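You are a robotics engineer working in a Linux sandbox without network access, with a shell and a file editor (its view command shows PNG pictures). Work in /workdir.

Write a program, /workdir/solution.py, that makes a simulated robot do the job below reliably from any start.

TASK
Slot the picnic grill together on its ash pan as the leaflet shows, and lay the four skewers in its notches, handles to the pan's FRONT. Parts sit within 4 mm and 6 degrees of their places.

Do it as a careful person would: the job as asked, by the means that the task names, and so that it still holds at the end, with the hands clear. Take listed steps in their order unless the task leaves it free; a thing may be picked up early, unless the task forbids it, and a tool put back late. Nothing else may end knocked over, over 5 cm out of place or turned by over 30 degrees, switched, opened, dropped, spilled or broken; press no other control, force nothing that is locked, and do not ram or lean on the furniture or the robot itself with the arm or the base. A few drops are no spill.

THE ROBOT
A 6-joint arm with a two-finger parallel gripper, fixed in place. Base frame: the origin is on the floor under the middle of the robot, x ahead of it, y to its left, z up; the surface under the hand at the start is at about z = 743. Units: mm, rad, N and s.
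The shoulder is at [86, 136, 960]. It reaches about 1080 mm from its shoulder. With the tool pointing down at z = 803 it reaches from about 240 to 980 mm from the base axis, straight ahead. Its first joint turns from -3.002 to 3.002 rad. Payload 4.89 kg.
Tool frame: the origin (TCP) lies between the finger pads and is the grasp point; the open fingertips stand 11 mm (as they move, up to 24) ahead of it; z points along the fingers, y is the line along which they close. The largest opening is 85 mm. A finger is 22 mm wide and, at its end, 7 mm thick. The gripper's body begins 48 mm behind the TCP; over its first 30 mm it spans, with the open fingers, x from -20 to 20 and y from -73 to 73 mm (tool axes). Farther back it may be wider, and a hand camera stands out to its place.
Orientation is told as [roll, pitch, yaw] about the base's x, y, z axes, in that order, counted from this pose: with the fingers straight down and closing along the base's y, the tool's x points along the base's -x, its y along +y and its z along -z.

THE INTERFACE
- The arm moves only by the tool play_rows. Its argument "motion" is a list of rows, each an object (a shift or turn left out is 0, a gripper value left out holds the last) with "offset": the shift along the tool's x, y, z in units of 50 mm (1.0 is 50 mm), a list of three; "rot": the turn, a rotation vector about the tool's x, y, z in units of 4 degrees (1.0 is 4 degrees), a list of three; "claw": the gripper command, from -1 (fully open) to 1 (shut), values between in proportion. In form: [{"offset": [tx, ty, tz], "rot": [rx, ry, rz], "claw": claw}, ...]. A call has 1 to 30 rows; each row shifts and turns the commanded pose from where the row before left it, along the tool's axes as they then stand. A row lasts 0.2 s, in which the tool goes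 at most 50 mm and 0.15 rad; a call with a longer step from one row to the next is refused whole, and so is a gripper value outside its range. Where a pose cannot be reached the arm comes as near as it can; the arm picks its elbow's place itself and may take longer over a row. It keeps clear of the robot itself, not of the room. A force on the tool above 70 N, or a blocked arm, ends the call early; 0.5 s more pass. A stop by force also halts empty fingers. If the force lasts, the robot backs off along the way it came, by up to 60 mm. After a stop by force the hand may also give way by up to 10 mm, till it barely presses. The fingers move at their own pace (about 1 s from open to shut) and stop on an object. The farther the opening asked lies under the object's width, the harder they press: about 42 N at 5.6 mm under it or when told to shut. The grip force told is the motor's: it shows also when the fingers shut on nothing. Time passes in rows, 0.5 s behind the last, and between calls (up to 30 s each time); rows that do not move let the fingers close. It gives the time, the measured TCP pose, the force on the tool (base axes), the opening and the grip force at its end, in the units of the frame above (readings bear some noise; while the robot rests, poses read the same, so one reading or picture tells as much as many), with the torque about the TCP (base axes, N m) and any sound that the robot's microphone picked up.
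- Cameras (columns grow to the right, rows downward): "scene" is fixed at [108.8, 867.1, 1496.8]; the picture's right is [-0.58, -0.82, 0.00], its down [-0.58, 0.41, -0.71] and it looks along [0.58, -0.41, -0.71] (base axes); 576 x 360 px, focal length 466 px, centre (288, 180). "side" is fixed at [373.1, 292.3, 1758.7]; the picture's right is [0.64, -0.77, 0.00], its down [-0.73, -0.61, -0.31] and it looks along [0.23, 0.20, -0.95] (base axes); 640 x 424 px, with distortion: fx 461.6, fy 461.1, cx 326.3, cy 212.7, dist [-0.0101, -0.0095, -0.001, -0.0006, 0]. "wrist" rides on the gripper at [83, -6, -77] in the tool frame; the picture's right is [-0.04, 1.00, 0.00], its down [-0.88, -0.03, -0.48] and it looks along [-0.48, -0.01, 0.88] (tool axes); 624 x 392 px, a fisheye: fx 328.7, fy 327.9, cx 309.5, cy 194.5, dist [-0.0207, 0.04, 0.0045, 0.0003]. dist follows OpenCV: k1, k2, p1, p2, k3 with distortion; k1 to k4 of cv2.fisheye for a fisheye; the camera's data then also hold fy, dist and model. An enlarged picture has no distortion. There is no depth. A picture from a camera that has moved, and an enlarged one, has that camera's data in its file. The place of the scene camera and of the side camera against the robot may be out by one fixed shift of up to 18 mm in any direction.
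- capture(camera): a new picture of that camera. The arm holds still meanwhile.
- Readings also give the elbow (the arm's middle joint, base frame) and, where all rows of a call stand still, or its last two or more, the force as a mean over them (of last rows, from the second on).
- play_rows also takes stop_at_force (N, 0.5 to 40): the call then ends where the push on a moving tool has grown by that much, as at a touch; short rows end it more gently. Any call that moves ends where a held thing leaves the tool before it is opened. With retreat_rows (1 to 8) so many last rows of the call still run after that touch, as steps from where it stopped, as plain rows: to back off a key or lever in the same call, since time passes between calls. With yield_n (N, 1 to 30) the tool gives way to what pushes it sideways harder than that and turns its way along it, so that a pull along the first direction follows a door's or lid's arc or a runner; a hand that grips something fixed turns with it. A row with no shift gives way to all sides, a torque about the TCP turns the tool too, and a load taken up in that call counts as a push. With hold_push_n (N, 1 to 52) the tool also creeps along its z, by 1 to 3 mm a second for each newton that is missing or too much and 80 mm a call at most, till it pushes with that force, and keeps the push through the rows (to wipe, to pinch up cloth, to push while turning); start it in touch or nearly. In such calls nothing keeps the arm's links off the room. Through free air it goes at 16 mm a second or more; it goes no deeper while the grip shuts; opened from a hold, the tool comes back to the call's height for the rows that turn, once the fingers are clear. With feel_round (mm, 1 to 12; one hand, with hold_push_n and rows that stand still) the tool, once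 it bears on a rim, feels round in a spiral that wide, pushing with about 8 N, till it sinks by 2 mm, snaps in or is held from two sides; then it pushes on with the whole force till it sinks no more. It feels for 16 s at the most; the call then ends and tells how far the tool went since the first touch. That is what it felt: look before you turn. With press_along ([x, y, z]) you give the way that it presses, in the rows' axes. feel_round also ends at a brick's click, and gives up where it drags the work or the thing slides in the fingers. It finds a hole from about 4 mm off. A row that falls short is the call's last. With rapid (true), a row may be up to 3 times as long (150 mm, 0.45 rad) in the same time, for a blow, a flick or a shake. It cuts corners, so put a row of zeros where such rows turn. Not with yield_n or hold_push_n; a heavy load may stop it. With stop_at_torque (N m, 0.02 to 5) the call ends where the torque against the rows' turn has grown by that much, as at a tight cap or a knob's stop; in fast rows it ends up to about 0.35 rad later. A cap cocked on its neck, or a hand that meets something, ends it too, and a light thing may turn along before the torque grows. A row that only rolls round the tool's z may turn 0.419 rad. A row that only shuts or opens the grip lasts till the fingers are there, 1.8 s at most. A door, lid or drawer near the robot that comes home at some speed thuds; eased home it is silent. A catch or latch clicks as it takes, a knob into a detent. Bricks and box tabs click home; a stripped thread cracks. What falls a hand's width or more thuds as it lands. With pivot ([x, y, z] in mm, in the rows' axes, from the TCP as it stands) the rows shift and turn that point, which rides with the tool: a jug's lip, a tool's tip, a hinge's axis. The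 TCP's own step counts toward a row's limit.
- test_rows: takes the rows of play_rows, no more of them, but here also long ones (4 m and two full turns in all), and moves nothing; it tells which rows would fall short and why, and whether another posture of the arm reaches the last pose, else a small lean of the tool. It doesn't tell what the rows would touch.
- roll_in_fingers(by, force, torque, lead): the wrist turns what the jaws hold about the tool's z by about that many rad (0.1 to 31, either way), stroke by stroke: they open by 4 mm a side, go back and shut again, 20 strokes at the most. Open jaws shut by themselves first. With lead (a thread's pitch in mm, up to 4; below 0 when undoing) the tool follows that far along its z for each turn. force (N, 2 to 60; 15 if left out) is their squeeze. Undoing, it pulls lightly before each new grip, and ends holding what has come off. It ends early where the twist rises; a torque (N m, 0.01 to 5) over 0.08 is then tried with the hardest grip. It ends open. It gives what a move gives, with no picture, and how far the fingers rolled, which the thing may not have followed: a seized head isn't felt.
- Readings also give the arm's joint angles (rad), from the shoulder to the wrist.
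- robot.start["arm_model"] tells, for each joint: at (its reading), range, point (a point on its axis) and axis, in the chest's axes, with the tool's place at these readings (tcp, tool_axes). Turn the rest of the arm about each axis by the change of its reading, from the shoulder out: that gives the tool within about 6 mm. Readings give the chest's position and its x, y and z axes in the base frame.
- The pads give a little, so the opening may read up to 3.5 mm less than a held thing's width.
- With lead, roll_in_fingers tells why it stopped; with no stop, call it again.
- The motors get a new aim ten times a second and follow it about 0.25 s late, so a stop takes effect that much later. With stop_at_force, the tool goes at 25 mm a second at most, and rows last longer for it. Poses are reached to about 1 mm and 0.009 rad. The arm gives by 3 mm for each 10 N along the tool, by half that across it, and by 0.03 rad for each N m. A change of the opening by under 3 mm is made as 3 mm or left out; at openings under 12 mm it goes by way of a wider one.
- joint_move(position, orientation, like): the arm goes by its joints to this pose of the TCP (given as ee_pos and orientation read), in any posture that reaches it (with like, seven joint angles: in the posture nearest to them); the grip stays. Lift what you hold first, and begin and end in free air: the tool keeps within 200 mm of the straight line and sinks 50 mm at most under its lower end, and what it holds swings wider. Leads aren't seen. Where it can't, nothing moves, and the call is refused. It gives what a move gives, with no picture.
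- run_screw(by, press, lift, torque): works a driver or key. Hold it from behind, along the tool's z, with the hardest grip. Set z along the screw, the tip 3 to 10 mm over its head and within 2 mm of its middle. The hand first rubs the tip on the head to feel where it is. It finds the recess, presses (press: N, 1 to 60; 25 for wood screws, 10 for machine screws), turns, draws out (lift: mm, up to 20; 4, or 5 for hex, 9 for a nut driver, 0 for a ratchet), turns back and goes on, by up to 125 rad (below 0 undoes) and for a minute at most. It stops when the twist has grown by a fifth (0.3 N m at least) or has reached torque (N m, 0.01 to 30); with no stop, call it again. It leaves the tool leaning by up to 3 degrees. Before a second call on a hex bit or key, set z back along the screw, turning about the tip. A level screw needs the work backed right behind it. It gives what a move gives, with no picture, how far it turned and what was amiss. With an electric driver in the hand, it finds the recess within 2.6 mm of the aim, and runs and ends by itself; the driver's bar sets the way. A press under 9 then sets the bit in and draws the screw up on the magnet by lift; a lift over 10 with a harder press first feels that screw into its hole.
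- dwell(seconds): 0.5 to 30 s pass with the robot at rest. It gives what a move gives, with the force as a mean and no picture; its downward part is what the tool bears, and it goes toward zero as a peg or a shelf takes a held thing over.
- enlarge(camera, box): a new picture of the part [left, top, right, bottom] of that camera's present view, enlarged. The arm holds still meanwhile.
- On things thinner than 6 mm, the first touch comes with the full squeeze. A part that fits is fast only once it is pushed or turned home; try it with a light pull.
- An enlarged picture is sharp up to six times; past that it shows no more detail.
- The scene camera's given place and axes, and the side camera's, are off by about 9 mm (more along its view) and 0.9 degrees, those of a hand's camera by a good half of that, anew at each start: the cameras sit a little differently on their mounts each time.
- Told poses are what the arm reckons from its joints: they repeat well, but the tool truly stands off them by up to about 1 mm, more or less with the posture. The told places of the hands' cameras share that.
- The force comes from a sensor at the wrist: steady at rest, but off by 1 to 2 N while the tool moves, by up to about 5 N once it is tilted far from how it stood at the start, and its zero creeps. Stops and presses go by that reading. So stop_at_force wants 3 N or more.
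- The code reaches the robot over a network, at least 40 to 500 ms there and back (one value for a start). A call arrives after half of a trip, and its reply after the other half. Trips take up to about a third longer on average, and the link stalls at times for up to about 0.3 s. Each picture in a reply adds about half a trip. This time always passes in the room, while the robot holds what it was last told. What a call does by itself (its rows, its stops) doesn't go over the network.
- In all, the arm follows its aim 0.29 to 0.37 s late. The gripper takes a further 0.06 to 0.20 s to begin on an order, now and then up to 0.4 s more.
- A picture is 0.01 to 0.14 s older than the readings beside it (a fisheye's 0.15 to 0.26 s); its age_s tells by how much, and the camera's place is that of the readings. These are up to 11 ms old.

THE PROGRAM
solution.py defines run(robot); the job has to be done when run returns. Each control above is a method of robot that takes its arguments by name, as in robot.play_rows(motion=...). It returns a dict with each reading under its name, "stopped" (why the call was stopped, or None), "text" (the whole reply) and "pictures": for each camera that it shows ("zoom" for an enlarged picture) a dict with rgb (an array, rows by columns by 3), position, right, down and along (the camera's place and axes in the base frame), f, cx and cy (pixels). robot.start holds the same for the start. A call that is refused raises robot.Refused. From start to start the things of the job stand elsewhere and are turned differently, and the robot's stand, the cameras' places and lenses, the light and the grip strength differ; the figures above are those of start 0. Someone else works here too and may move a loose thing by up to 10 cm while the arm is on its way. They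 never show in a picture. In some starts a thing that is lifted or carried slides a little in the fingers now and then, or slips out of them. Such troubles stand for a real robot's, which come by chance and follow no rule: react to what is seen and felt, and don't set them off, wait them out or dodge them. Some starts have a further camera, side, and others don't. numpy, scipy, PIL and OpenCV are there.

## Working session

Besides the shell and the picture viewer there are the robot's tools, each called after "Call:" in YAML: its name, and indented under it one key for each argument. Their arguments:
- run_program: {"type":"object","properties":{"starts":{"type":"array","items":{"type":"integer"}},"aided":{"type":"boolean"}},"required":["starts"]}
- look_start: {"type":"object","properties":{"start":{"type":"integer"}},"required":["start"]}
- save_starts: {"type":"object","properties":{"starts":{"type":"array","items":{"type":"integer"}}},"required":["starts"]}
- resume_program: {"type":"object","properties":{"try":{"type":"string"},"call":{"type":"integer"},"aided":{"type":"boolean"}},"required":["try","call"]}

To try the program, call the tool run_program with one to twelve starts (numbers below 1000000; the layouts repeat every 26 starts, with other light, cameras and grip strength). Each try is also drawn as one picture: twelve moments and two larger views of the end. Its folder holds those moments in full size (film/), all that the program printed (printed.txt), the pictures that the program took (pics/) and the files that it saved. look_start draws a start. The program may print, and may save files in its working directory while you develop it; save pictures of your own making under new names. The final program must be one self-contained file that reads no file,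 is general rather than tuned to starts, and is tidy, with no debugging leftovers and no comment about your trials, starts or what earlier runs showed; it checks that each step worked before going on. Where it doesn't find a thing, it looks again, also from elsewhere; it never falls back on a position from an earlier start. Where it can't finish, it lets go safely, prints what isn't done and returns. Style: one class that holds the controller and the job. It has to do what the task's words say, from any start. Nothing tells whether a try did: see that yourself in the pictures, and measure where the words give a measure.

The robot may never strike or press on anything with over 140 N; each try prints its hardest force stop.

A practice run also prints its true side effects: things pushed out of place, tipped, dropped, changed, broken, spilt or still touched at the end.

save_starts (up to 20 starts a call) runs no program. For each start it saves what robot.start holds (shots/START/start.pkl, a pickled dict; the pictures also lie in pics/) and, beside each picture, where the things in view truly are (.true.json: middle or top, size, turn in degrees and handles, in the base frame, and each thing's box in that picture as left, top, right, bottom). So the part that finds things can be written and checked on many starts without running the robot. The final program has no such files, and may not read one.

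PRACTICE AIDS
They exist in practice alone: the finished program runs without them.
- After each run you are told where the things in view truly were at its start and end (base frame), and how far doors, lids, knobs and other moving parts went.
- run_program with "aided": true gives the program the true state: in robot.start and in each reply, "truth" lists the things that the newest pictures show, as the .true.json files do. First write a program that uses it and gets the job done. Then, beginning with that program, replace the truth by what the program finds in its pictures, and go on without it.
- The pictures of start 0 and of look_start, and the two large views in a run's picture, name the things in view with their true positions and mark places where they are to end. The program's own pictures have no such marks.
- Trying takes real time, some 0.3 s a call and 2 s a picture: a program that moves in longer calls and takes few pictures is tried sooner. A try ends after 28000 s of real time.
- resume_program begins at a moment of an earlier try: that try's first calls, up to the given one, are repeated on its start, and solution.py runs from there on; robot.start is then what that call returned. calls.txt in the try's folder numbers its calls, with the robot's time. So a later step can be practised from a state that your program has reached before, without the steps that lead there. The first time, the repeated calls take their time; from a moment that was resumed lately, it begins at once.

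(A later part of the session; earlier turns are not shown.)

```bash
cd /workdir && cat src/f_job.py; cat src/z_debug.py x_drop.py x_short.py mk.py
```

```text
    # ------------------------------------------------------------------ choosing a grip

    def skewer_grips(self, thing):
        """Grips on the handle or the blade, with the fingertips more or less far under it."""
        spots = ((-85, 14, 27, 0), (-85, 14, 19, 0.3), (-105, 14, 23, 3), (-20, 8, 15, 2.5), (-45, 8, 15, 3), (15, 8, 15, 3))
        for spot, tilt, roll, under in product(spots, STEPS[1::2] * 0.15, STEPS * 0.16, (15, 11, 5.5, 3)):
            x, width, opening = self.scale * np.array(spot[:3])
            R = turn(X * roll) @ turn(Y * tilt) @ DOWN
            up = abs(thing.pose[2, :3] @ R)
            depth = min(11, (under - up[:2] @ (11, 7 + width / 2)) / up[2])
            bite = min(11, depth * np.cos(tilt) + 11 * abs(np.sin(tilt)))
            cost = tilt ** 2 + (3 if width > 10 else 50) * roll ** 2 + (11 - bite) ** 2 * width ** 2 / 6000 + 6 * (1 - up[2])
            if bite > 1.5:
                yield Way(spot[3] + cost, frame(R, x * X - (24 - depth) * R[:, 2]), width, opening, thing.pose, thing.pose)

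    def tab_grips(self, thing, foot, width):
        """Grips on the grate's tab or an end plate's ledge, which stands along the z of the foot's frame."""
        for tilt in STEPS * 0.15:
            R = turn(Y * tilt) @ DOWN
            yield Way(3 * tilt ** 2, foot @ frame(R, (3 + abs(R[2]) @ (11, 0, 24)) * Z), width, 24, thing.pose, thing.pose)

    def face_grips(self, thing, foot, top, spots, width):
        """Grips on a plate's faces, at these spots of the edge that lies top mm up from the foot's frame.

        On their way from the entry to the grip, the fingers set a standing plate straight and raise a fallen one.
        """
        base = thing.pose @ foot
        now = lean(base)
        standing = abs(now) < 0.17
        for to in STEPS[3:8] * 0.045 if standing else {np.clip(now, -most, most) for most in (0.3, 0.6, 0.8, 1.0)}:
            tip = to - now
            extra = 5 * tip ** 2 + standing * (30 * to ** 2 + 500 * max(0, abs(to) - abs(now)) ** 2)
            for x, bite, tilt in product(spots, (52, 44, 37, 31, 23, 17), STEPS * 0.18) if abs(tip) < 0.85 else ():
                cost = extra + min(4, (x / 22) ** 2) + tilt ** 2 + 90 / bite - 90 / 52
                yield Way(cost, foot @ frame(turn(Y * tilt) @ DOWN, (x, 0, top + 24 - bite)), width,
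                          width + max(20, 12 + bite * abs(np.tan(tip))),
                          base @ about((top - bite / 2) * Z, tip * X) @ inv(foot), base @ frame(turn(tip * X)) @ inv(foot))

    def edge_grips(self, thing):
        """Grips across a lying plate, from its top edge to the edge opposite."""
        section = self.scale * corners([[0], *thing.kind.boxes[0, 1:]])
        for roll, tilt, x, bite in product(STEPS * 0.08, STEPS[1::2] * 0.12, STEPS[2:9] * 6, (2.5, 8)):
            R = turn(-X * (lean(thing.pose) + roll)) @ turn(Y * tilt) @ DOWN
            _, across, along = (section @ R).T
            width = np.ptp(across)
            tcp = R @ (0, across.mean(), along.max() + bite - 11 * abs(np.tan(tilt)) - fingertips(width))
            if abs(R[1, 1]) < 0.5 and width < 84:
                cost = 3 * roll ** 2 + 15 * tilt ** 2 + (x / 12) ** 2 + 3 * R[1, 1] ** 2 + 1 / bite + 6 / (85 - width)
                yield Way(cost, frame(R, tcp + x * X), width, min(width + 10, 85), thing.pose, thing.pose)

    def presses(self, thing):
        """Ways to set the shut fingertips on a lying plate."""
        for x, yaw, slant in product(STEPS[1::2] * 18, np.arange(12) * np.pi / 6, (0, -0.3, 0.3, -0.6, 0.6)):
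            spot = self.points(thing, thing.kind.middle * 1.25 * Z + x * X)
            R = turn(Z * yaw) @ turn(Y * slant) @ DOWN
            tool = frame(R, spot + 3 * Z - R @ (11 * np.sign(-R[2, 0]), 0, 24))
            yield Way((x / 50) ** 2 + 4 * slant ** 2, inv(thing.pose) @ tool, 0, 0, thing.pose, thing.pose)

    def upside_down(self, kind):
        return about(self.scale * kind.middle, np.pi * Y)

    def grips(self, thing):
        """The ways to hold a thing."""
        s = self.scale
        if thing.kind is SKEWER:
            ways = [*self.skewer_grips(thing)]
        elif thing.kind is GRATE:
            ways = [*self.tab_grips(thing, frame(p=2 * s * Z), 4 * s)]
        else:
            top, legs = s * thing.kind.corners[:, 2].max(), (-62 * s, 62 * s) if thing.kind is END else (0, -25, 25)
            ways = [*self.face_grips(thing, frame(), top, STEPS * 10, 2 * s), *self.edge_grips(thing),
                    *self.face_grips(thing, self.upside_down(thing.kind), top, legs, 2 * s)]
        if thing.kind is END:
            ways += self.face_grips(thing, shifted(self.upside_down(END), -6.5 * s * Y), 83 * s, [0], 15 * s)
            ways += self.tab_grips(thing, frame(turn(X * np.pi / 2), (0, -s, 54 * s)), 2 * s)
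        return [way._replace(grip=way.grip @ spin) for way in ways for spin in (frame(), HALF_TURN)]

    def room(self, tool, opening, cloud):
        """How far the open hand stays from these points at a tool pose and on its way there from above."""
        poses = [tool, tool @ frame(p=-25 * Z)] + [shifted(tool @ BACK, rise * Z) for rise in (0, 35, 70, 105)]
        points = np.vstack([at(inv(pose), cloud) for pose in poses])
        points = points[(abs(points[:, 0] - 35) < 95) & (abs(points[:, 1]) < 90) & (points[:, 2] < 35)]
        return (gaps(points, gripper_boxes(opening)) + np.clip(points[:, 2] / 12, -5, 0)).min(initial=99)

    def way_out(self, thing, way):
        """The direction in which a thing is lifted from its place."""
        if thing.kind is SKEWER:
            return -(way.pose @ way.grip)[:3, 2]
        return way.pose[:3, 2] if way.pose[2, 2] > 0.9 else unit(Z - (way.pose @ way.grip)[:3, 2])

    def plan(self, thing, goals, ways=None):
        """The best way to hold a thing and bring it to one of the goals (cost, pose), or None."""
        others = [other for other in self.things if other is not thing]
        cloud = np.vstack([self.points(other, other.kind.cloud) for other in others])
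        near, *beside = (cloud[(self.gap(cloud, Thing(kind=thing.kind, pose=pose)) < 200) & (cloud[:, 2] > pose[2, 3] - 130)]
                         for pose in [thing.pose] + [goal for _, goal in goals])
        own, edges = self.points(thing, thing.kind.cloud), self.points(thing, thing.kind.edges[:, :3])
        floor = self.table + (BOARD * self.scale + 2 if own[:, 2].min() > self.table + 6 else 1)
        raised = near[near[:, 2] > min(own[:, 2].min(), floor) + 3]
        best = SimpleNamespace(cost=30.0, goal=None)
        for way in sorted(ways or self.grips(thing), key=lambda way: way.cost):
            if way.cost + min([cost for cost, _ in goals], default=99) >= best.cost - 0.1:
                break
            entry, tool, out, by_edges = way.entry @ way.grip, way.pose @ way.grip, self.way_out(thing, way), way.width > 30
            lowest = min(at(tool, outline(way.width))[:, 2].min(), at(entry, outline(way.opening))[:, 2].min())
            if not handy(tool) or lowest < floor - 8 * by_edges:
                continue
            cost = way.cost + 6 / max(self.spare(entry, tool, shifted(tool, 30 * out)) - 1.5, 1e-3)
            cost += sum(2 * (np.linalg.norm((tool - bad)[:3, 3]) < 14) for bad in self.bad_grips)
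            ends = [(more + 12 / max(self.spare(end, shifted(end, RISE[thing.kind] * Z)), 1e-3) + 0.05 * abs(self.posture(end)[1]),
                     goal, around) for (more, goal), around in zip(goals, beside)
                    if cost + more < best.cost and handy(end := goal @ way.grip)]
            least = min([end[0] for end in ends], default=99)
            if cost + least >= best.cost or not by_edges and self.room(entry, way.opening, own) < 1:
                continue
            cost += cramp(self.room(entry, way.opening, raised if by_edges else near))
            cost += 3 * (thing.kind is SKEWER and self.covered(edges + 3 * out, 1e6 * out, others).any())
            for more, goal, around in ends:
                if cost + more < best.cost:
                    more += cramp(self.room(goal @ way.grip, release(way), around))
                    if cost + more < best.cost:
                        best = SimpleNamespace(**way._replace(cost=cost + more)._asdict(), goal=goal, thing=thing)
        return None if best.goal is None else best

    def effort(self, thing, goals):
        plan = self.plan(thing, goals)
        return plan.cost if plan else 99

    # ------------------------------------------------------------------ handling

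    def take(self, plan):
        """Closes the fingers on a thing. Tells whether they hold it."""
        entry = plan.entry @ plan.grip
        self.fingers(plan.opening)
        if not self.travel(entry @ BACK):
            return False
        self.aim = self.tool
        self.feel(entry)
        off = (inv(entry) @ self.tool)[:3, 3]
        if np.linalg.norm(off) < 9:
            self.line(self.tool)
            self.unladen += self.strain()
            if plan.thing.pose[2, 2] > 0.985 and angle(plan.pose, plan.thing.pose) > 0.02:
                self.feel(plan.pose @ plan.grip @ frame(p=off * (X + Z)))
            self.fingers(0)
            rise = (plan.pose @ plan.grip - entry)[2, 3]
            if rise > 3:
                self.feel(shifted(self.aim, (rise + 4) * Z), 15)
                self.line(self.aim)
            if 0.5 * plan.width < self.width < plan.width + 2.5:
                self.held, self.grip = plan.thing, plan.grip @ frame(p=off * (X + Z))
                return True
        self.let_go(plan.opening)
        return False

    def let_go(self, opening):
        self.held = None
        self.fingers(opening)
        self.line(self.aim @ BACK, step=10)

    def lift(self, plan):
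        """Lifts the held thing clear of its place, freeing it where it is caught. Tells whether it came."""
        first, out, heavy = self.aim, self.way_out(plan.thing, plan), 6.4 * self.scale ** 2
        for _ in range(14 if plan.thing.kind is GRATE else 6):
            if plan.thing.kind in (END, SIDE) and plan.pose[2, 2] > 0.9:
                self.give_way(at(plan.pose, 12 * Z))
            top = shifted(self.aim, out * (35 - out @ (self.aim - first)[:3, 3]))
            came = self.line(top, step=1.5, stop_at_force=float(np.clip(heavy + 0.5 + self.strain()[0, 2], 3, 30)))
            if not self.held or came and -self.strain()[0, 2] < heavy:
                return bool(self.held)
            if plan.thing.kind is GRATE and not self.over_pan(plan.pose[:3, 3]):
                away = self.away(plan.thing)
                self.ease_out(shifted(first, away * min(14, away @ (self.tool - first)[:3, 3])), away)
        self.feel(shifted(self.aim, out * (out @ (first - self.aim)[:3, 3])), 15)
        return False

    def give_way(self, foot):
        """Lets the held plate turn and shift till it no longer binds in the slot at its foot."""
        for _ in range(4):
            force, moment = self.strain()
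            across = self.tool[:3, 1]
            moment += np.cross(self.tool[:3, 3] - foot, force) / 1000
            moment -= across * (across @ moment)
            if np.linalg.norm(moment) < 0.15 and abs(across @ force) < 2:
                break
            self.line(shifted(about(foot, 0.025 * moment) @ self.aim, 0.05 * across * (across @ force)))

    def shift_grip(self, pose):
        self.fingers(14)
        self.line(pose)
        self.fingers(0)

    def ease_out(self, rest, away):
        """Draws a grate that is caught under the skewer rails slowly away, bearing on its tab so that the board stays."""
        self.line(rest, step=2)
        self.shift_grip(shifted(rest, 11 * Z))
        for seconds in [0.5] * 4 + [15] * 16:
            lack = np.clip(0.25 * (self.strain(seconds)[0] - 28 * Z + 12 * away * (seconds > 1)), -4, 4)
            if away @ (self.tool - rest)[:3, 3] > 15 or not self.line(shifted(self.aim, away * (away @ lack) + Z * lack), step=1):
                break
        self.line(self.tool, step=2)
        self.shift_grip(shifted(rest, (self.tool - rest)[:3, 3] * FLAT))

    def bring(self, plan):
        """Carries the held thing to just above its goal, minding where the grill is and how the thing sits in the fingers."""
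        rise = RISE[plan.thing.kind] * Z
        if not self.travel(shifted(plan.goal, rise + 20 * Z) @ self.grip):
            return False
        if self.over_pan(plan.goal[:3, 3]):
            if not self.grill_stands():
                before = self.pan.pose
                self.inspect(None)
                plan.goal = self.pan.pose @ inv(before) @ plan.goal
            if self.held:
                self.check_grip()
        above, self.aim = shifted(plan.goal, rise) @ self.grip, self.tool
        near = angle(above, self.tool) < 0.2 and np.linalg.norm((above - self.tool)[:2, 3]) < 25
        if not (self.held and (self.feel(above) if near else self.travel(above))):
            return False
        self.aim = self.tool
        return self.line(above)

    def put(self, plan):
        """Lowers the held thing onto its goal, with a circling if it catches. Tells whether it got down."""
        depth = RISE[plan.thing.kind] + (0 if plan.thing.kind is SKEWER else 5)
        for circling in (0, 1.5, 2.5, 1.5, 2.5):
            if self.held and self.bring(plan):
                above = self.aim
                self.play([shifted(above, turn(Z * down) @ X * min(circling, max(0, depth - down - 7) / 4) - down * Z)
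                           for down in [*range(0, depth, 1 if circling else 5), depth, depth]], stop_at_force=8)
                if self.held and (self.tool - plan.goal @ self.grip)[2, 3] < (7 if self.over_pan(plan.goal[:3, 3]) else 25):
                    return True
                self.feel(above, 15)
        return False

    def move(self, plan):
        """Brings a thing to its goal; one that won't go in is put back."""
        taken = self.take(plan)
        if not (taken and self.lift(plan)):
            self.bad_grips.append(plan.pose @ plan.grip)
        elif not self.put(plan) and self.held:
            self.travel(shifted(plan.pose, 35 * self.way_out(plan.thing, plan)) @ self.grip)
            self.feel(plan.pose @ self.grip)
        if taken:
            if not self.held:
                self.forget(plan.thing)
            self.let_go(release(plan))

    def drag(self, plan):
        """Slides a lying plate to its goal under the fingertips."""
        self.fingers(0)
        if self.travel(plan.pose @ plan.grip @ BACK):
            self.feel(plan.pose @ plan.grip @ frame(p=10 * Z), 6)
            if np.linalg.norm((self.tool - plan.pose @ plan.grip)[:3, 3]) < 11:
                self.line(shifted(self.aim, (plan.goal - plan.pose)[:3, 3]), step=5, hold_push_n=8)
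            self.aim = self.tool
            self.let_go(0)
            self.forget(plan.thing)
            self.last_seen[plan.thing.kind] += (plan.goal - plan.pose)[:3, 3] * 0.7

    def make_room(self):
< truncated lines 263-272 >
...)))
                if plan:
                    self.move(plan)

    def draw_rack(self, far):
        """Draws the rack a little nearer by a plate that stands in it, for a plate that is hard to reach."""
        self.drawn += 15
        for plate in self.known(END):
            if plate is not far and np.linalg.norm((plate.pose - far.pose)[:3, 3]) < 100 and self.locate(plate):
                toward = plate.pose[:3, 1] * FLAT * np.sign(plate.pose[:3, 1] @ (self.shoulder - plate.pose[:3, 3]))
                plan = self.plan(plate, [(0, shifted(plate.pose, 15 * toward))])
                if plan and self.take(plan):
                    self.line(shifted(self.aim, 15 * toward), step=1, stop_at_force=25)
                    self.let_go(plan.opening)
                    self.review_rack()
                break

    # ------------------------------------------------------------------ the job

    def seats(self, kind):
        return [self.pan.pose @ frame(seat[:3, :3], self.scale * seat[:3, 3]) for seat in SEATS[kind]]

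    def sits(self, thing, seat):
        return any(np.linalg.norm((thing.pose - seat)[:3, 3] * (1, 1, 0.6)) < 3.4 and angle(thing.pose @ twin, seat) < 0.09
                   for twin in thing.kind.twins)

    def free_seats(self, kind):
        return [seat for seat in self.seats(kind) if not any(self.sits(thing, seat) for thing in self.known(kind))]

    def loose(self, kind):
        return [thing for thing in self.known(kind) if not any(self.sits(thing, seat) for seat in self.seats(kind))]

    def open_goals(self, thing, places, others, cost=0):
        """The places that none of the others lies across, as goals for a thing; the first are the cheapest."""
        clouds = [self.points(other, other.kind.cloud) for other in others if other is not thing]
        return [(cost + rank / len(places), place @ twin) for rank, place in enumerate(places)
                if all(self.gap(cloud, Thing(kind=thing.kind, pose=place)).min() > 8 for cloud in clouds)
                for twin in thing.kind.twins if twin[2, 2] > 0]

    def props(self, kind, slopes):
        """Places where a plate can lie on the rack, its foot against one pair of blocks and its top raised by the next.

        Each is given as the poses, at these slopes, from which it settles there.
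        """
        run = 43 if kind is END else 15
        for rack, y, side in product(self.known(RACK), (0, 65, -65), (1, -1)):
            ahead = rack.pose[:3, 0 if kind is END else 1] * side
            flat = np.stack([np.cross(Z, ahead), -Z, -ahead], 1)
            if ahead[0] > -0.5:
                yield [frame(flat @ turn(X * slope),
                             self.points(rack, (0, y, max(12, 35 - (2 * run + 5) * np.tan(slope)))) + self.scale * run * ahead)
                       for slope in slopes]

    def slides(self, thing, goals):
        """Where a lying plate can be slid to, each place with the effort of getting it from there to one of the goals."""
        pose, places = thing.pose, []
        inner = self.points(thing, 0.88 * thing.kind.cloud[::7] + 0.12 * thing.kind.middle) + 4 * Z
        front = min(other.pose[0, 3] for other in [self.pan] + self.known(RACK)) - 135
        for heading in np.arange(12) * np.pi / 6:
            way = turn(Z * heading) @ unit(pose[:3, 0] * FLAT)
            for far in range(2, 136, 2):
                thing.pose = shifted(pose, far * way)
                if any(self.gap(inner + far * way, other).min() < 0 for other in self.things if other is not thing):
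                    break
                if far in (24, 70, 134) and inner[:, 0].mean() + far * way[0] > front:
                    places.append((far / 60 + self.effort(thing, goals), thing.pose))
        thing.pose = pose
        return places

    def goals(self, thing):
        """Where a loose thing may go: to a free seat, or else to a place where it can be gripped anew."""
        kind, pose, plates = thing.kind, thing.pose, self.known(END) + self.known(SIDE)
        seats, stops = self.open_goals(thing, self.free_seats(kind), self.known(kind)), []
        if kind is SKEWER:
            stops = self.open_goals(thing, self.bare, self.known(SKEWER), 8)
        elif kind in (END, SIDE) and pose[2, 2] < 0.95:
            for prop in self.props(kind, (0.25, 0.05, -0.15) if kind is END else (0.55, 0.4)):
                thing.pose, places = prop[0], [place @ face for place in prop for face in (frame(), HALF_TURN)]
                stops += self.open_goals(thing, places, plates, 4 + self.effort(thing, seats))
            thing.pose = pose
            stops += self.open_goals(thing, [place @ self.upside_down(kind) for place, in self.props(kind, [0.58])], plates, 16)
        elif kind is END:
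            stops = [(8, seat @ HALF_TURN) for _, seat in seats]
        return seats + stops

    def fetch(self, kind):
        """Makes one attempt at bringing a loose thing of this kind to a free seat, or nearer to it."""
        if self.missing(kind):
            self.search([kind], self.last_seen[kind], 2 if self.loose(kind) else 12)
        if kind in (END, SIDE) and any(plate.pose[2, 2] < 0.95 for plate in self.loose(kind)):
            self.review_rack()
        if not self.loose(kind):
            return
        far_first = kind is END and sum(plate.pose[2, 2] > 0.95 and plate.tries < 6 for plate in self.loose(END)) == 2
        if far_first or len(self.loose(kind)) == 1:
            thing = max(self.loose(kind), key=lambda plate: np.linalg.norm(plate.pose[:3, 3] - self.shoulder))
        else:
            thing = min(self.loose(kind), key=lambda thing: min(30, self.effort(thing, self.goals(thing))) + thing.tries)
        thing.tries += 1
        if not (self.locate(thing) and thing in self.loose(kind)):
            return
        goals = self.goals(thing)
        plan, slide = self.plan(thing, goals), None
        cost = plan.cost if plan else 99
        if kind in (END, SIDE) and abs(thing.pose[2, 1]) > 0.8 and cost > 12.5:
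            slide = self.plan(thing, self.slides(thing, goals), self.presses(thing))
        if slide and slide.cost < cost - 1:
            self.drag(slide)
        elif far_first and cost > 5 and self.drawn < (30 if thing.tries < 4 else 45):
            self.draw_rack(thing)
        elif plan:
            self.move(plan)

    def job(self):
        steps = list(SEATS)
        try:
            self.survey()
            self.make_room()
            for kind in SEATS:
                for _ in range(COUNT[kind] + 12):
                    if self.free_seats(kind):
                        self.fetch(kind)
                        self.inspect(kind)
                if self.free_seats(kind):
                    raise RuntimeError(f"{len(self.free_seats(kind))} {kind.name}(s) couldn't be seated")
                steps.remove(kind)
            print("The grill is built and the four skewers lie in its notches.")
        except (RuntimeError, self.robot.Refused) as trouble:
            if self.held:
                self.feel(shifted(self.tool, (self.table - self.points(self.held)[:, 2].min()) * Z))
                self.let_go(30)
            print(f"Not done: {', '.join(kind.name for kind in steps)}; {trouble}.")


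def run(robot):
    Grill(robot).job()


# ---- practice only
import pickle, time, traceback
LOG = open("log.txt", "w", buffering=1)
STATE = Thing(t=0, n=0, calls=0, truth=[], depth=0, quiet=0, reply={})
def log(*a):
    print(f"{STATE.t:.0f}#{STATE.calls}", *a, file=LOG)
def fm(v, d=1):
    return "[" + " ".join(f"{x:.{d}f}" for x in v) + "]"
def terr(g, th):
    c = g.points(th, th.kind.middle)
    l = [t for t in STATE.truth if {'skewer': 'flat skewer'}.get(th.kind.name, th.kind.name) in t['name']]
    o = f"{th.kind.name[:3]} s{getattr(th, 'support', 0):.2f} t{np.degrees(np.arccos(np.clip(th.pose[2, 2], -1, 1))):.0f}"
    if not l: return o + " @" + fm(c, 0)
    t = min(l, key=lambda t: np.linalg.norm(c - t['centre'])); per = 360 if th.kind in (END, SKEWER) else 180
    dy = (np.degrees(np.arctan2(th.pose[1, 0], th.pose[0, 0])) - t['yaw'] - (90 if th.kind in (PAN, SKEWER, RACK) else 0) + per / 2) % per - per / 2
    return o + f"/{t['tilt']} e{fm(c - t['centre'])} y{dy:.1f}"
def wrap(name, after=None, quiet=False):
    f = getattr(Grill, name)
    def w(g, *a, **k):
        t0 = time.process_time(); r = f(g, *a, **k); dt = time.process_time() - t0
        try: m = after(g, r, *a)
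        except Exception as e: m = "dbgerr " + repr(e)
        if m is not None: log(name, m, f"cpu{dt:.0f}" if dt > 8 else "")
        return r
    setattr(Grill, name, w)
def dump(g, view, points, camera="wrist"):
    STATE.n += 1
    lens = dict(view.lens); lens["rgb"] = cv2.imencode(".png", lens["rgb"])[1]
    st = {k: v for k, v in vars(g).items() if k not in ("robot", "lenses", "things", "pan", "held", "last_seen", "chance", "fallen")}
    pickle.dump(dict(lens=lens, camera=camera, state=st, truth=STATE.truth, call=STATE.calls,
                     lenses={c: {k: v for k, v in l.items() if k != "rgb"} for c, l in g.lenses.items()},
                     things=[(t.kind.name, t.pose, t is g.held) for t in g.things]), open(f"v{STATE.n:03d}.pkl", "wb"))
def seat_err(g, th):
    E = min((inv(s) @ th.pose @ tw for s in g.seats(th.kind) for tw in th.kind.twins), key=lambda E: np.linalg.norm(E[:3, 3]) + angle(E, np.eye(4)))
    return f"seat{fm(E[:3, 3])} a{np.degrees(angle(E, np.eye(4))):.1f}" if np.linalg.norm(E[:3, 3]) < 50 else ""
wrap("shoot", dump)
wrap("find", lambda g, r, kind, views, *a: f"v{STATE.n} {kind.name} " + "; ".join(terr(g, t) for t in r))
wrap("calibrate", lambda g, r, *a: f"{bool(r)} scale {g.scale:.3f} table {g.table:.1f} " + "; ".join(terr(g, t) for t in g.things)
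     + str([(round(t['size'][0] / 270, 3), t['foot_top_z'][0]) for t in STATE.truth if 'ash' in t['name']]))
wrap("enlist", lambda g, r, c: f"v{STATE.n} {c} {c in g.watchers} {fm(g.camera_error[c][:3, 3])} {fm(np.degrees(twist(g.camera_error[c])))}")
wrap("find_front", lambda g, r: f"v{STATE.n} {fm(g.pan.pose[:3, 0], 2)} {fm(g.pan.pose[:3, 3])}")
wrap("confirm", lambda g, r, th, v: f"v{STATE.n} {r} {terr(g, th)} {seat_err(g, th) if th.kind is not PAN else ''}")
wrap("take", lambda g, r, p: f"{p.thing.kind.name} {r} cost {p.cost:.1f} G{fm(p.grip[:3, 3], 0)} z{fm(p.grip[:3, 2], 2)} lean {lean(p.thing.pose):.2f} to {lean(p.pose):.2f} goal {lean(p.goal):.2f} open {p.opening:.0f} spare {g.spare(p.pose @ p.grip):.0f} "
     f"off{fm((inv(p.pose @ p.grip) @ g.tool)[:3, 3])} w{g.width} g{STATE.reply.get('gripper_force')} F{fm(g.force)}")
wrap("lift", lambda g, r, p: None if r else f"{r} F{fm(g.force)}")
wrap("ease_out", lambda g, r, rest, away: fm((g.tool - rest)[:3, 3]) + fm(g.force))
wrap("grill_stands", lambda g, r: None if r else f"v{STATE.n} {r}")
wrap("find_bare", lambda g, r: str(len(g.bare)))
wrap("effort", lambda g, r, th, *a: f"{r:.1f}" if not g.on_pan() or g.missing(END) < 0 else None)
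wrap("strain", lambda g, r, *a: fm(r[0]) + fm(r[1], 2) + fm(g.tool[:3, 3]) if g.held and g.held.kind is not SKEWER else None)
Grill.force = property(lambda g: g.wrench[0])
import sys
wrap("plan", lambda g, r, th, *a: None if r or sys._getframe(2).f_code.co_name == "effort" else f"NONE {len(a)} {terr(g, th)}")
wrap("drag", lambda g, r, p: f"cost {p.cost:.1f} by {fm((p.goal - p.pose)[:3, 3], 0)}")
wrap("check_grip", lambda g, r: f"v{STATE.n} " + (f"{terr(g, g.held)} G{fm(g.grip[:3, 3])} z{fm(g.grip[:3, 2], 2)}" if g.held else "lost"))
wrap("put", lambda g, r, p: f"{r} left{fm((g.tool - p.goal @ g.grip)[:3, 3])} F{fm(g.force)} held {bool(g.held)}")
wrap("travel", lambda g, r, goal, *a: None if r else f"STOP {fm((g.tool - goal)[:3, 3], 0)} F{fm(g.force)}")
wrap("feel", lambda g, r, goal, *a: None if r or np.linalg.norm((g.tool - goal)[:3, 3]) < 9 else f"STOP {fm((g.tool - goal)[:3, 3], 0)} F{fm(g.force)} M{STATE.reply.get('moment')}")
for name in ("draw_rack",):
    wrap(name, lambda g, r, *a: str(r))
KNOWN = ('t', 'ee_pos', 'orientation', 'wrist_force', 'moment', 'width', 'gripper_force', 'joint angles', 'elbow', 'chest position', 'chest axes', 'mean force', "joints allow a turn about the tool's z of", 'stops so far')
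def run(robot):
    class W:
        start, Refused = robot.start, robot.Refused
        def __getattr__(s, n):
            def call(**k):
                o = getattr(robot, n)(**k); STATE.calls += 1
                STATE.t = o.get('t', STATE.t)
                if o.get('truth') and n == 'enlarge': STATE.truth = o['truth']
                if n != 'enlarge':
                    STATE.reply = o
                    ex = [l[:110] for l in o['text'].split('\n') if l.split(':')[0] not in KNOWN and "row's line" not in l]
                    if ex: log('!!', ex, o['ee_pos'])
                return o
            return call
    g = Grill(W())
    try: g.job()
    except Exception: log(traceback.format_exc()); print(traceback.format_exc()[-600:])
    if robot.start.get('truth'):
        pickle.dump(STATE.truth, open("end.pkl", "wb"))
    import resource; log("END cpu", round(time.process_time()), "mem", resource.getrusage(0).ru_maxrss // 1000)

DROP = Thing(rng=None, done=[])
_bring = Grill.bring
def bring(g, plan):
    if DROP.rng is None: DROP.rng = np.random.default_rng(int(abs(g.mount[:3, 3]).sum() * 1e4))
    r, kind = DROP.rng, plan.thing.kind
    if kind.name in DROPS and kind not in DROP.done and g.over_pan(plan.goal[:3, 3]) and r.random() < 1 / len(g.free_seats(kind)):
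        DROP.done.append(kind)
        if r.random() < 0.5:
            pose = shifted(about(g.tool[:3, 3], Z * r.normal(0, 0.1)) @ g.tool, (r.normal(-3, 6), r.normal(-6, 8), r.uniform(40, 100)))
            g.feel(shifted(g.tool, Z * (pose - g.tool)[2, 3])); g.feel(pose)
        else:
            end = shifted(plan.goal, Z * (g.table + 165 - plan.goal[2, 3])) @ g.grip; t = min(1, r.uniform(0.2, 1.5))
            g.travel(g.between(g.tool, end, t, np.r_[(g.tool + t * (end - g.tool))[:2, 3] + r.normal(0, 6, 2), end[2, 3]]))
        log("DROP", kind.name, fm(g.tool[:3, 3]))
        g.held = None; g.fingers(plan.width + 12)
        return False
    return _bring(g, plan)
Grill.bring = bring
DROPS = ("end plate", "side plate")

Grill.make_room = lambda g: None
Grill.find_bare = lambda g: None
_search = Grill.search
Grill.search = lambda g, kinds, *a: {} if kinds == [SKEWER] else _search(g, kinds, *a)
_fetch = Grill.fetch
FETCH = Thing(n=0)
def fetch(g, kind):
    FETCH.n += 1
    if kind is GRATE or FETCH.n > 14: raise RuntimeError("short")
    return _fetch(g, kind)
Grill.fetch = fetch
import sys
s=''.join(open(f'src/{n}.py').read() for n in ('a_head','b_shapes','c_arm','d_see','e_look','f_job'))
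import re
s=re.sub(r'\n{4,}','\n\n\n',s); s=re.sub(r'\n\n\n(    (def|#))',r'\n\n\1',s)
open('clean.py','w').write(s)
if 'clean' not in sys.argv: s+=open('src/z_debug.py').read()
for a in sys.argv[1:]:
    if a.endswith('.py'): s+=open(a).read()
open('solution.py','w').write(s); compile(s,'solution.py','exec')
```

```bash
cd /workdir && sed -n 258,276p src/f_job.py && python3 mk.py && cat sm.py sd.py fin.py v.py
```

```text
            self.let_go(0)
            self.forget(plan.thing)
            self.last_seen[plan.thing.kind] += (plan.goal - plan.pose)[:3, 3] * 0.7

    def make_room(self):
        """Lays aside the skewers that the finished grill would leave hard to take."""
        for skewer in sorted(self.known(SKEWER), key=lambda skewer: np.linalg.norm((skewer.pose - self.pan.pose)[:3, 3]))[:2]:
            for _ in range(4):
                present, goals = self.things, [(0, seat) for seat in self.seats(SKEWER)]
                now = self.effort(skewer, goals)
                self.things = present + [Thing(kind=kind, pose=seat) for kind in (END, SIDE) for seat in self.seats(kind)]
                later, self.things = self.effort(skewer, goals), present
                if later < now + 1.2 or skewer not in self.things or not self.locate(skewer):
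                    break
                plan = self.plan(skewer, self.open_goals(skewer, self.bare, self.known(SKEWER)))
                if plan:
                    self.move(plan)

    def draw_rack(self, far):
# summary of a batch
import sys,glob,re,pickle,numpy as np
for d in sorted(glob.glob(f'runs/{sys.argv[1]}_*'),key=lambda d:int(d.split('start')[1])):
    L=open(d+'/log.txt').read().split('\n'); print('==',d[5:],'takes',sum(' take ' in l for l in L),L[-2]); n=0
    for l in L:
        es=[max(abs(np.array(m.split(),float))) for m in re.findall(r' e\[(.*?)\]',l)]
        late=' find v3 ' not in l and ' find v7 ' not in l and 'find v10 side' not in l
        if re.search(r'!!|STOP|False|NONE|Error|draw_rack|ease|dbgerr|cost (\d\d|[3-9])',l) or (late and es and max(es)>3) or re.search(r'find v\d+ [a-z ]+$',l):
            n+=1
            if n<=int(sys.argv[2] if len(sys.argv)>2 else 8): print('  ',l[:170].replace('; the commanded pose is now the measured one',''))
# drop summary
import sys,glob,re
for d in sorted(glob.glob(f'runs/{sys.argv[1]}_*'),key=lambda d:int(d.split('start')[1])):
    if len(sys.argv)>3 and d.split('start')[1] not in sys.argv[3:]: continue
    L=open(d+'/log.txt').read().split('\n'); print('==',d[5:],L[-2]); on=False; n=0; last=''; v=''
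    for l in L:
        m=re.search(r' (v\d+) ',l); v=m.group(1) if m else v
        on|='DROP' in l or 'left the' in l or 'draw_rack' in l
        if on and re.search(r'!!|STOP|take|drag|put |lift|DROP|Error|draw_rack|dbgerr|plan NONE|find v\d+ [a-z ]+$',l):
            if 'plan NONE' in l and not re.search(r'e\[-?\d\.\d -?\d\.\d',l): continue
            k=re.sub(r'[-\d.]+','',l)
            if k==last and 'take' not in l: continue
            last=k; n+=1
            l=re.sub(r' F\[.*| plate|; the commanded.*|cost | g\d+\.\d| spare \d+','',l)
            if n<=int(sys.argv[2]): print(' ',l.split('#')[1][:140],v)
# true seat errors at the end of aided runs
import sys,glob,pickle,numpy as np,os
EXP={'end':[(0,y,64) for y in(98.5,-98.5)],'side':[(x,0,89) for x in(68,-68)],'grate':[(0,0,74)],'flat skewer':[(-22,y,116) for y in(72,24,-24,-72)]}
def errs(T):
    pan=[t for t in T if 'ash' in t['name']][0]; s=pan['size'][0]/270; a=np.radians((pan['yaw']+90+90)%180-90)
    R=np.array([[np.cos(a),-np.sin(a),0],[np.sin(a),np.cos(a),0],[0,0,1]]); o=np.r_[pan['centre'][:2],pan['foot_top_z'][0]]; out=[]
    for k,v in EXP.items():
        for t in T:
            if k in t['name'] and 'rack' not in t['name']:
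                p=(np.array(t['centre'])-o)@R; e=min((p-s*np.array(q) for q in v),key=np.linalg.norm); out.append((k[-3:],e))
    return out
if __name__=='__main__':
  for d in sorted(glob.glob(f'runs/{sys.argv[1]}_*'),key=lambda d:int(d.split('start')[1])):
    if os.path.exists(d+'/end.pkl'):
        try: o=errs(pickle.load(open(d+'/end.pkl','rb')))
        except IndexError: print(d[5:],'no pan'); continue
        print(d[5:],len(o),'max %.1f'%max([np.linalg.norm(e) for k,e in o]+[0]),' '.join(k+str(np.round(e,1).tolist()).replace(' ','') for k,e in o if np.linalg.norm(e)>2))
from r import *
ims=[]
for a in sys.argv[2:]:
    s,n=a.split(':'); run=f'{sys.argv[1]}_start{s}'
    if int(n)<0: n=len(glob.glob(f'runs/{run}/v*.pkl'))+1+int(n)
    g,(v,)=load(run,int(n)); im=draw(g,v,[t for t in g.things if t.kind in (END,SIDE,SKEWER,GRATE)]); cv2.putText(im,f'{s}:{n}',(8,30),0,1,(0,255,255),2); ims.append(im)
mont(ims,'/workdir/pics/a.png',min(3,len(ims)),0.7 if len(ims)>2 else 1)
```

Call:
run_program:
  starts: [0,4,22,25,77,74,5,6]
  aided: true

```text
start 0: the program ran to its end; ended at 2198 s after 586 calls; force stops 0; side effects: none; picture: runs/020_start0/film.png
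truly, at the start (base frame, mm): steel ash pan middle [692.0, 452.0, 762.0], turned -81.0 degrees; black end plate middle [623.0, 859.0, 814.0], turned -173.0 degrees; red side plate middle [612.0, 725.0, 789.0], turned 162.0 degrees; black end plate middle [632.0, 791.0, 814.0], turned -173.0 degrees; red side plate middle [650.0, 654.0, 789.0], turned -173.0 degrees; fire grate middle [700.0, 70.0, 767.0], turned 5.0 degrees; flat skewer middle [637.0, 273.0, 748.0], turned -85.0 degrees; flat skewer middle [687.0, 212.0, 765.0], turned -85.0 degrees; flat skewer middle [690.0, 181.0, 765.0], turned -85.0 degrees; flat skewer middle [693.0, 149.0, 765.0], turned -85.0 degrees; skewer board middle [694.0, 134.0, 754.0], turned -85.0 degrees
truly, at the end (base frame, mm): steel ash pan middle [692.0, 452.0, 762.0], turned -81.0 degrees; black end plate middle [707.0, 350.0, 810.0], turned -171.0 degrees; red side plate middle [761.0, 462.0, 836.0], turned -81.0 degrees; black end plate middle [676.0, 554.0, 810.0], turned 9.0 degrees; red side plate middle [621.0, 441.0, 836.0], turned -81.0 degrees; fire grate middle [691.0, 452.0, 820.0], turned 99.0 degrees; flat skewer middle [659.0, 523.0, 864.0], turned -81.0 degrees; flat skewer middle [671.0, 423.0, 864.0], turned -81.0 degrees; flat skewer middle [680.0, 374.0, 864.0], turned -81.0 degrees; flat skewer middle [666.0, 473.0, 864.0], turned -81.0 degrees; picnic grill leaflet middle [986.0, 498.0, 875.0], turned -86.0 degrees; plate rack middle [636.0, 758.0, 760.0], turned -83.0 degrees
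The grill is built and the four skewers lie in its notches.

start 4: the program ran to its end; ended at 2514 s after 658 calls; force stops 0; side effects: none; picture: runs/020_start4/film.png
truly, at the start (base frame, mm): steel ash pan middle [659.0, 314.0, 751.0], turned -101.0 degrees; black end plate middle [704.0, 728.0, 805.0], turned -5.0 degrees; red side plate middle [692.0, 593.0, 778.0], turned 175.0 degrees; black end plate middle [698.0, 659.0, 805.0], turned -5.0 degrees; red side plate middle [685.0, 524.0, 778.0], turned 175.0 degrees; fire grate middle [648.0, -62.0, 757.0], turned -4.0 degrees; flat skewer middle [662.0, 117.0, 755.0], turned -94.0 degrees; flat skewer middle [660.0, 85.0, 755.0], turned -94.0 degrees; flat skewer middle [682.0, 66.0, 755.0], turned 86.0 degrees; flat skewer middle [655.0, 20.0, 755.0], turned -94.0 degrees; skewer board middle [654.0, 4.0, 743.0], turned -94.0 degrees
truly, at the end (base frame, mm): steel ash pan middle [659.0, 314.0, 751.0], turned -101.0 degrees; black end plate middle [680.0, 417.0, 800.0], turned -11.0 degrees; red side plate middle [588.0, 329.0, 826.0], turned -102.0 degrees; black end plate middle [638.0, 211.0, 800.0], turned 169.0 degrees; red side plate middle [730.0, 299.0, 826.0], turned 78.0 degrees; fire grate middle [658.0, 314.0, 810.0], turned -102.0 degrees; flat skewer middle [641.0, 344.0, 855.0], turned -103.0 degrees; flat skewer middle [632.0, 293.0, 855.0], turned -102.0 degrees; flat skewer middle [620.0, 244.0, 855.0], turned -102.0 degrees; flat skewer middle [652.0, 393.0, 855.0], turned -102.0 degrees; plate rack middle [695.0, 631.0, 749.0], turned -95.0 degrees; picnic grill leaflet middle [1014.0, 263.0, 864.0], turned -91.0 degrees
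The grill is built and the four skewers lie in its notches.

start 22: the program ran to its end; ended at 1165 s after 378 calls; force stops 0; side effects: none; picture: runs/020_start22/film.png
truly, at the start (base frame, mm): steel ash pan middle [591.0, 312.0, 764.0], turned -91.0 degrees; black end plate middle [637.0, 709.0, 817.0], turned -6.0 degrees; red side plate middle [624.0, 579.0, 791.0], turned -6.0 degrees; black end plate middle [630.0, 643.0, 817.0], turned -6.0 degrees; red side plate middle [617.0, 513.0, 791.0], turned 174.0 degrees; fire grate middle [563.0, -46.0, 771.0], turned -4.0 degrees; flat skewer middle [576.0, 129.0, 770.0], turned -94.0 degrees; flat skewer middle [574.0, 97.0, 770.0], turned -94.0 degrees; flat skewer middle [571.0, 65.0, 770.0], turned -94.0 degrees; flat skewer middle [569.0, 34.0, 770.0], turned -94.0 degrees; skewer board middle [568.0, 19.0, 758.0], turned -94.0 degrees; picnic grill leaflet middle [923.0, 276.0, 878.0], turned -91.0 degrees
truly, at the end (base frame, mm): steel ash pan middle [591.0, 312.0, 764.0], turned -91.0 degrees; black end plate middle [592.0, 413.0, 812.0], turned -1.0 degrees; red side plate middle [521.0, 312.0, 837.0], turned -91.0 degrees; black end plate middle [589.0, 210.0, 812.0], turned 179.0 degrees; red side plate middle [661.0, 311.0, 837.0], turned 89.0 degrees; fire grate middle [590.0, 313.0, 822.0], turned -91.0 degrees; flat skewer middle [567.0, 337.0, 865.0], turned -91.0 degrees; flat skewer middle [569.0, 386.0, 865.0], turned -91.0 degrees; flat skewer middle [567.0, 238.0, 865.0], turned -91.0 degrees; flat skewer middle [570.0, 287.0, 865.0], turned -91.0 degrees; plate rack middle [627.0, 614.0, 763.0], turned -96.0 degrees; picnic grill leaflet middle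 [923.0, 276.0, 878.0], turned -91.0 degrees; skewer board middle [570.0, 8.0, 758.0], turned -94.0 degrees
The grill is built and the four skewers lie in its notches.

start 25: the program ran to its end; ended at 1749 s after 495 calls; force stops 1, the hardest at 70 N; side effects: none; picture: runs/020_start25/film.png
truly, at the start (base frame, mm): steel ash pan middle [542.0, 329.0, 751.0], turned -88.0 degrees; black end plate middle [537.0, 745.0, 804.0], turned 5.0 degrees; red side plate middle [549.0, 614.0, 778.0], turned -175.0 degrees; black end plate middle [543.0, 678.0, 804.0], turned 5.0 degrees; red side plate middle [555.0, 547.0, 778.0], turned -175.0 degrees; fire grate middle [557.0, -45.0, 758.0], turned 1.0 degrees; flat skewer middle [554.0, 132.0, 756.0], turned -89.0 degrees; flat skewer middle [554.0, 100.0, 756.0], turned -89.0 degrees; flat skewer middle [555.0, 68.0, 756.0], turned -89.0 degrees; flat skewer middle [555.0, 35.0, 756.0], turned -89.0 degrees; picnic grill leaflet middle [893.0, 356.0, 865.0], turned -108.0 degrees; skewer board middle [555.0, 20.0, 744.0], turned -89.0 degrees; plate rack middle [546.0, 650.0, 749.0], turned -85.0 degrees
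truly, at the end (base frame, mm): steel ash pan middle [540.0, 328.0, 751.0], turned -87.0 degrees; black end plate middle [536.0, 430.0, 799.0], turned 3.0 degrees; red side plate middle [470.0, 324.0, 825.0], turned -87.0 degrees; black end plate middle [545.0, 225.0, 799.0], turned -177.0 degrees; red side plate middle [611.0, 331.0, 825.0], turned -87.0 degrees; fire grate middle [538.0, 327.0, 781.0], turned -88.0 degrees; flat skewer middle [516.0, 352.0, 853.0], turned -87.0 degrees; flat skewer middle [522.0, 253.0, 853.0], turned -87.0 degrees; flat skewer middle [519.0, 303.0, 853.0], turned -87.0 degrees; flat skewer middle [514.0, 400.0, 853.0], turned -87.0 degrees; picnic grill leaflet middle [893.0, 356.0, 865.0], turned -108.0 degrees; plate rack middle [546.0, 649.0, 749.0], turned -85.0 degrees
The grill is built and the four skewers lie in its notches.

start 77: the program ran to its end; ended at 1638 s after 514 calls; force stops 0; side effects: none; picture: runs/020_start77/film.png
truly, at the start (base frame, mm): steel ash pan middle [542.0, 329.0, 751.0], turned -88.0 degrees; black end plate middle [537.0, 745.0, 804.0], turned 5.0 degrees; red side plate middle [549.0, 614.0, 778.0], turned -175.0 degrees; black end plate middle [543.0, 678.0, 804.0], turned 5.0 degrees; red side plate middle [555.0, 547.0, 778.0], turned -175.0 degrees; fire grate middle [557.0, -45.0, 758.0], turned 1.0 degrees; flat skewer middle [554.0, 132.0, 756.0], turned -89.0 degrees; flat skewer middle [554.0, 100.0, 756.0], turned -89.0 degrees; flat skewer middle [555.0, 68.0, 756.0], turned -89.0 degrees; flat skewer middle [555.0, 35.0, 756.0], turned -89.0 degrees; skewer board middle [555.0, 20.0, 744.0], turned -89.0 degrees
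truly, at the end (base frame, mm): steel ash pan middle [542.0, 329.0, 751.0], turned -88.0 degrees; black end plate middle [538.0, 431.0, 799.0], turned 2.0 degrees; red side plate middle [472.0, 326.0, 825.0], turned 92.0 degrees; black end plate middle [546.0, 227.0, 799.0], turned -178.0 degrees; red side plate middle [612.0, 332.0, 825.0], turned 92.0 degrees; fire grate middle [541.0, 328.0, 809.0], turned -88.0 degrees; flat skewer middle [517.0, 353.0, 853.0], turned -88.0 degrees; flat skewer middle [523.0, 254.0, 853.0], turned -88.0 degrees; flat skewer middle [519.0, 303.0, 853.0], turned -88.0 degrees; flat skewer middle [517.0, 403.0, 853.0], turned -88.0 degrees; plate rack middle [546.0, 650.0, 749.0], turned -85.0 degrees; picnic grill leaflet middle [893.0, 356.0, 865.0], turned -108.0 degrees
The grill is built and the four skewers lie in its notches.

start 74: the program ran to its end; ended at 1337 s after 394 calls; force stops 0; side effects: none; picture: runs/020_start74/film.png
truly, at the start (base frame, mm): steel ash pan middle [591.0, 312.0, 764.0], turned -91.0 degrees; black end plate middle [637.0, 709.0, 817.0], turned -6.0 degrees; red side plate middle [624.0, 579.0, 791.0], turned -6.0 degrees; black end plate middle [630.0, 643.0, 817.0], turned -6.0 degrees; red side plate middle [617.0, 513.0, 791.0], turned 174.0 degrees; fire grate middle [563.0, -46.0, 771.0], turned -4.0 degrees; flat skewer middle [576.0, 129.0, 770.0], turned -94.0 degrees; flat skewer middle [574.0, 97.0, 770.0], turned -94.0 degrees; flat skewer middle [571.0, 65.0, 770.0], turned -94.0 degrees; flat skewer middle [569.0, 34.0, 770.0], turned -94.0 degrees; skewer board middle [568.0, 19.0, 758.0], turned -94.0 degrees
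truly, at the end (base frame, mm): steel ash pan middle [591.0, 312.0, 764.0], turned -91.0 degrees; black end plate middle [592.0, 413.0, 812.0], turned -1.0 degrees; red side plate middle [521.0, 312.0, 837.0], turned 89.0 degrees; black end plate middle [589.0, 210.0, 812.0], turned 179.0 degrees; red side plate middle [660.0, 310.0, 837.0], turned 89.0 degrees; fire grate middle [787.0, 195.0, 766.0], turned 94.0 degrees; flat skewer middle [577.0, 105.0, 770.0], turned -95.0 degrees; flat skewer middle [574.0, 73.0, 770.0], turned -95.0 degrees; flat skewer middle [572.0, 41.0, 770.0], turned -95.0 degrees; flat skewer middle [569.0, 9.0, 770.0], turned -95.0 degrees; picnic grill leaflet middle [948.0, 278.0, 878.0], turned -88.0 degrees; skewer board middle [568.0, -5.0, 758.0], turned -94.0 degrees
Not done: grate, skewer; the ash pan can't be seen any more.

start 5: the program ran to its end; ended at 704 s after 344 calls; force stops 0; side effects: none; picture: runs/020_start5/film.png
truly, at the start (base frame, mm): steel ash pan middle [647.0, 274.0, 749.0], turned -82.0 degrees; black end plate middle [717.0, 685.0, 801.0], turned -15.0 degrees; red side plate middle [684.0, 560.0, 776.0], turned 165.0 degrees; black end plate middle [701.0, 622.0, 801.0], turned -15.0 degrees; red side plate middle [668.0, 497.0, 776.0], turned 165.0 degrees; fire grate middle [690.0, -115.0, 755.0], turned -157.0 degrees; flat skewer middle [645.0, 82.0, 755.0], turned -81.0 degrees; flat skewer middle [631.0, 42.0, 755.0], turned -76.0 degrees; flat skewer middle [662.0, 12.0, 755.0], turned -76.0 degrees; flat skewer middle [669.0, -19.0, 755.0], turned -76.0 degrees; skewer board middle [672.0, -32.0, 743.0], turned -77.0 degrees
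truly, at the end (base frame, mm): steel ash pan middle [646.0, 274.0, 749.0], turned -81.0 degrees; black end plate middle [630.0, 373.0, 796.0], turned 9.0 degrees; red side plate middle [578.0, 264.0, 821.0], turned -81.0 degrees; black end plate middle [661.0, 175.0, 796.0], turned -171.0 degrees; red side plate middle [713.0, 285.0, 821.0], turned -81.0 degrees; fire grate middle [645.0, 275.0, 806.0], turned -81.0 degrees; flat skewer middle [635.0, 199.0, 849.0], turned -81.0 degrees; flat skewer middle [611.0, 343.0, 849.0], turned -81.0 degrees; flat skewer middle [620.0, 294.0, 849.0], turned -82.0 degrees; flat skewer middle [629.0, 247.0, 849.0], turned -81.0 degrees; plate rack middle [693.0, 594.0, 748.0], turned -105.0 degrees; picnic grill leaflet middle [999.0, 267.0, 864.0], turned -85.0 degrees
The grill is built and the four skewers lie in its notches.

start 6: the program ran to its end; ended at 966 s after 398 calls; force stops 0; side effects: mg left was pushed out of place; picture: runs/020_start6/film.png
truly, at the start (base frame, mm): steel ash pan middle [556.0, 427.0, 764.0], turned -83.0 degrees; black end plate middle [503.0, 816.0, 813.0], turned 12.0 degrees; red side plate middle [529.0, 695.0, 789.0], turned 12.0 degrees; black end plate middle [516.0, 754.0, 813.0], turned 12.0 degrees; red side plate middle [543.0, 634.0, 789.0], turned -168.0 degrees; fire grate middle [562.0, 66.0, 770.0], turned -176.0 degrees; flat skewer middle [549.0, 249.0, 770.0], turned -85.0 degrees; flat skewer middle [552.0, 208.0, 770.0], turned -86.0 degrees; flat skewer middle [554.0, 177.0, 770.0], turned -86.0 degrees; flat skewer middle [556.0, 145.0, 770.0], turned -86.0 degrees; skewer board middle [558.0, 131.0, 758.0], turned -86.0 degrees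; plate rack middle [522.0, 729.0, 763.0], turned -78.0 degrees
truly, at the end (base frame, mm): steel ash pan middle [559.0, 426.0, 764.0], turned -83.0 degrees; black end plate middle [547.0, 520.0, 809.0], turned 8.0 degrees; red side plate middle [365.0, 619.0, 748.0], turned 79.0 degrees; black end plate middle [571.0, 332.0, 809.0], turned -173.0 degrees; red side plate middle [624.0, 435.0, 833.0], turned 98.0 degrees; fire grate middle [562.0, 66.0, 770.0], turned -176.0 degrees; flat skewer middle [549.0, 249.0, 770.0], turned -85.0 degrees; flat skewer middle [552.0, 208.0, 770.0], turned -86.0 degrees; flat skewer middle [554.0, 177.0, 770.0], turned -86.0 degrees; flat skewer middle [556.0, 145.0, 770.0], turned -86.0 degrees; picnic grill leaflet middle [888.0, 443.0, 879.0], turned -71.0 degrees; skewer board middle [558.0, 131.0, 758.0], turned -86.0 degrees
Not done: side plate, grate, skewer; 1 side plate(s) couldn't be seated.
```

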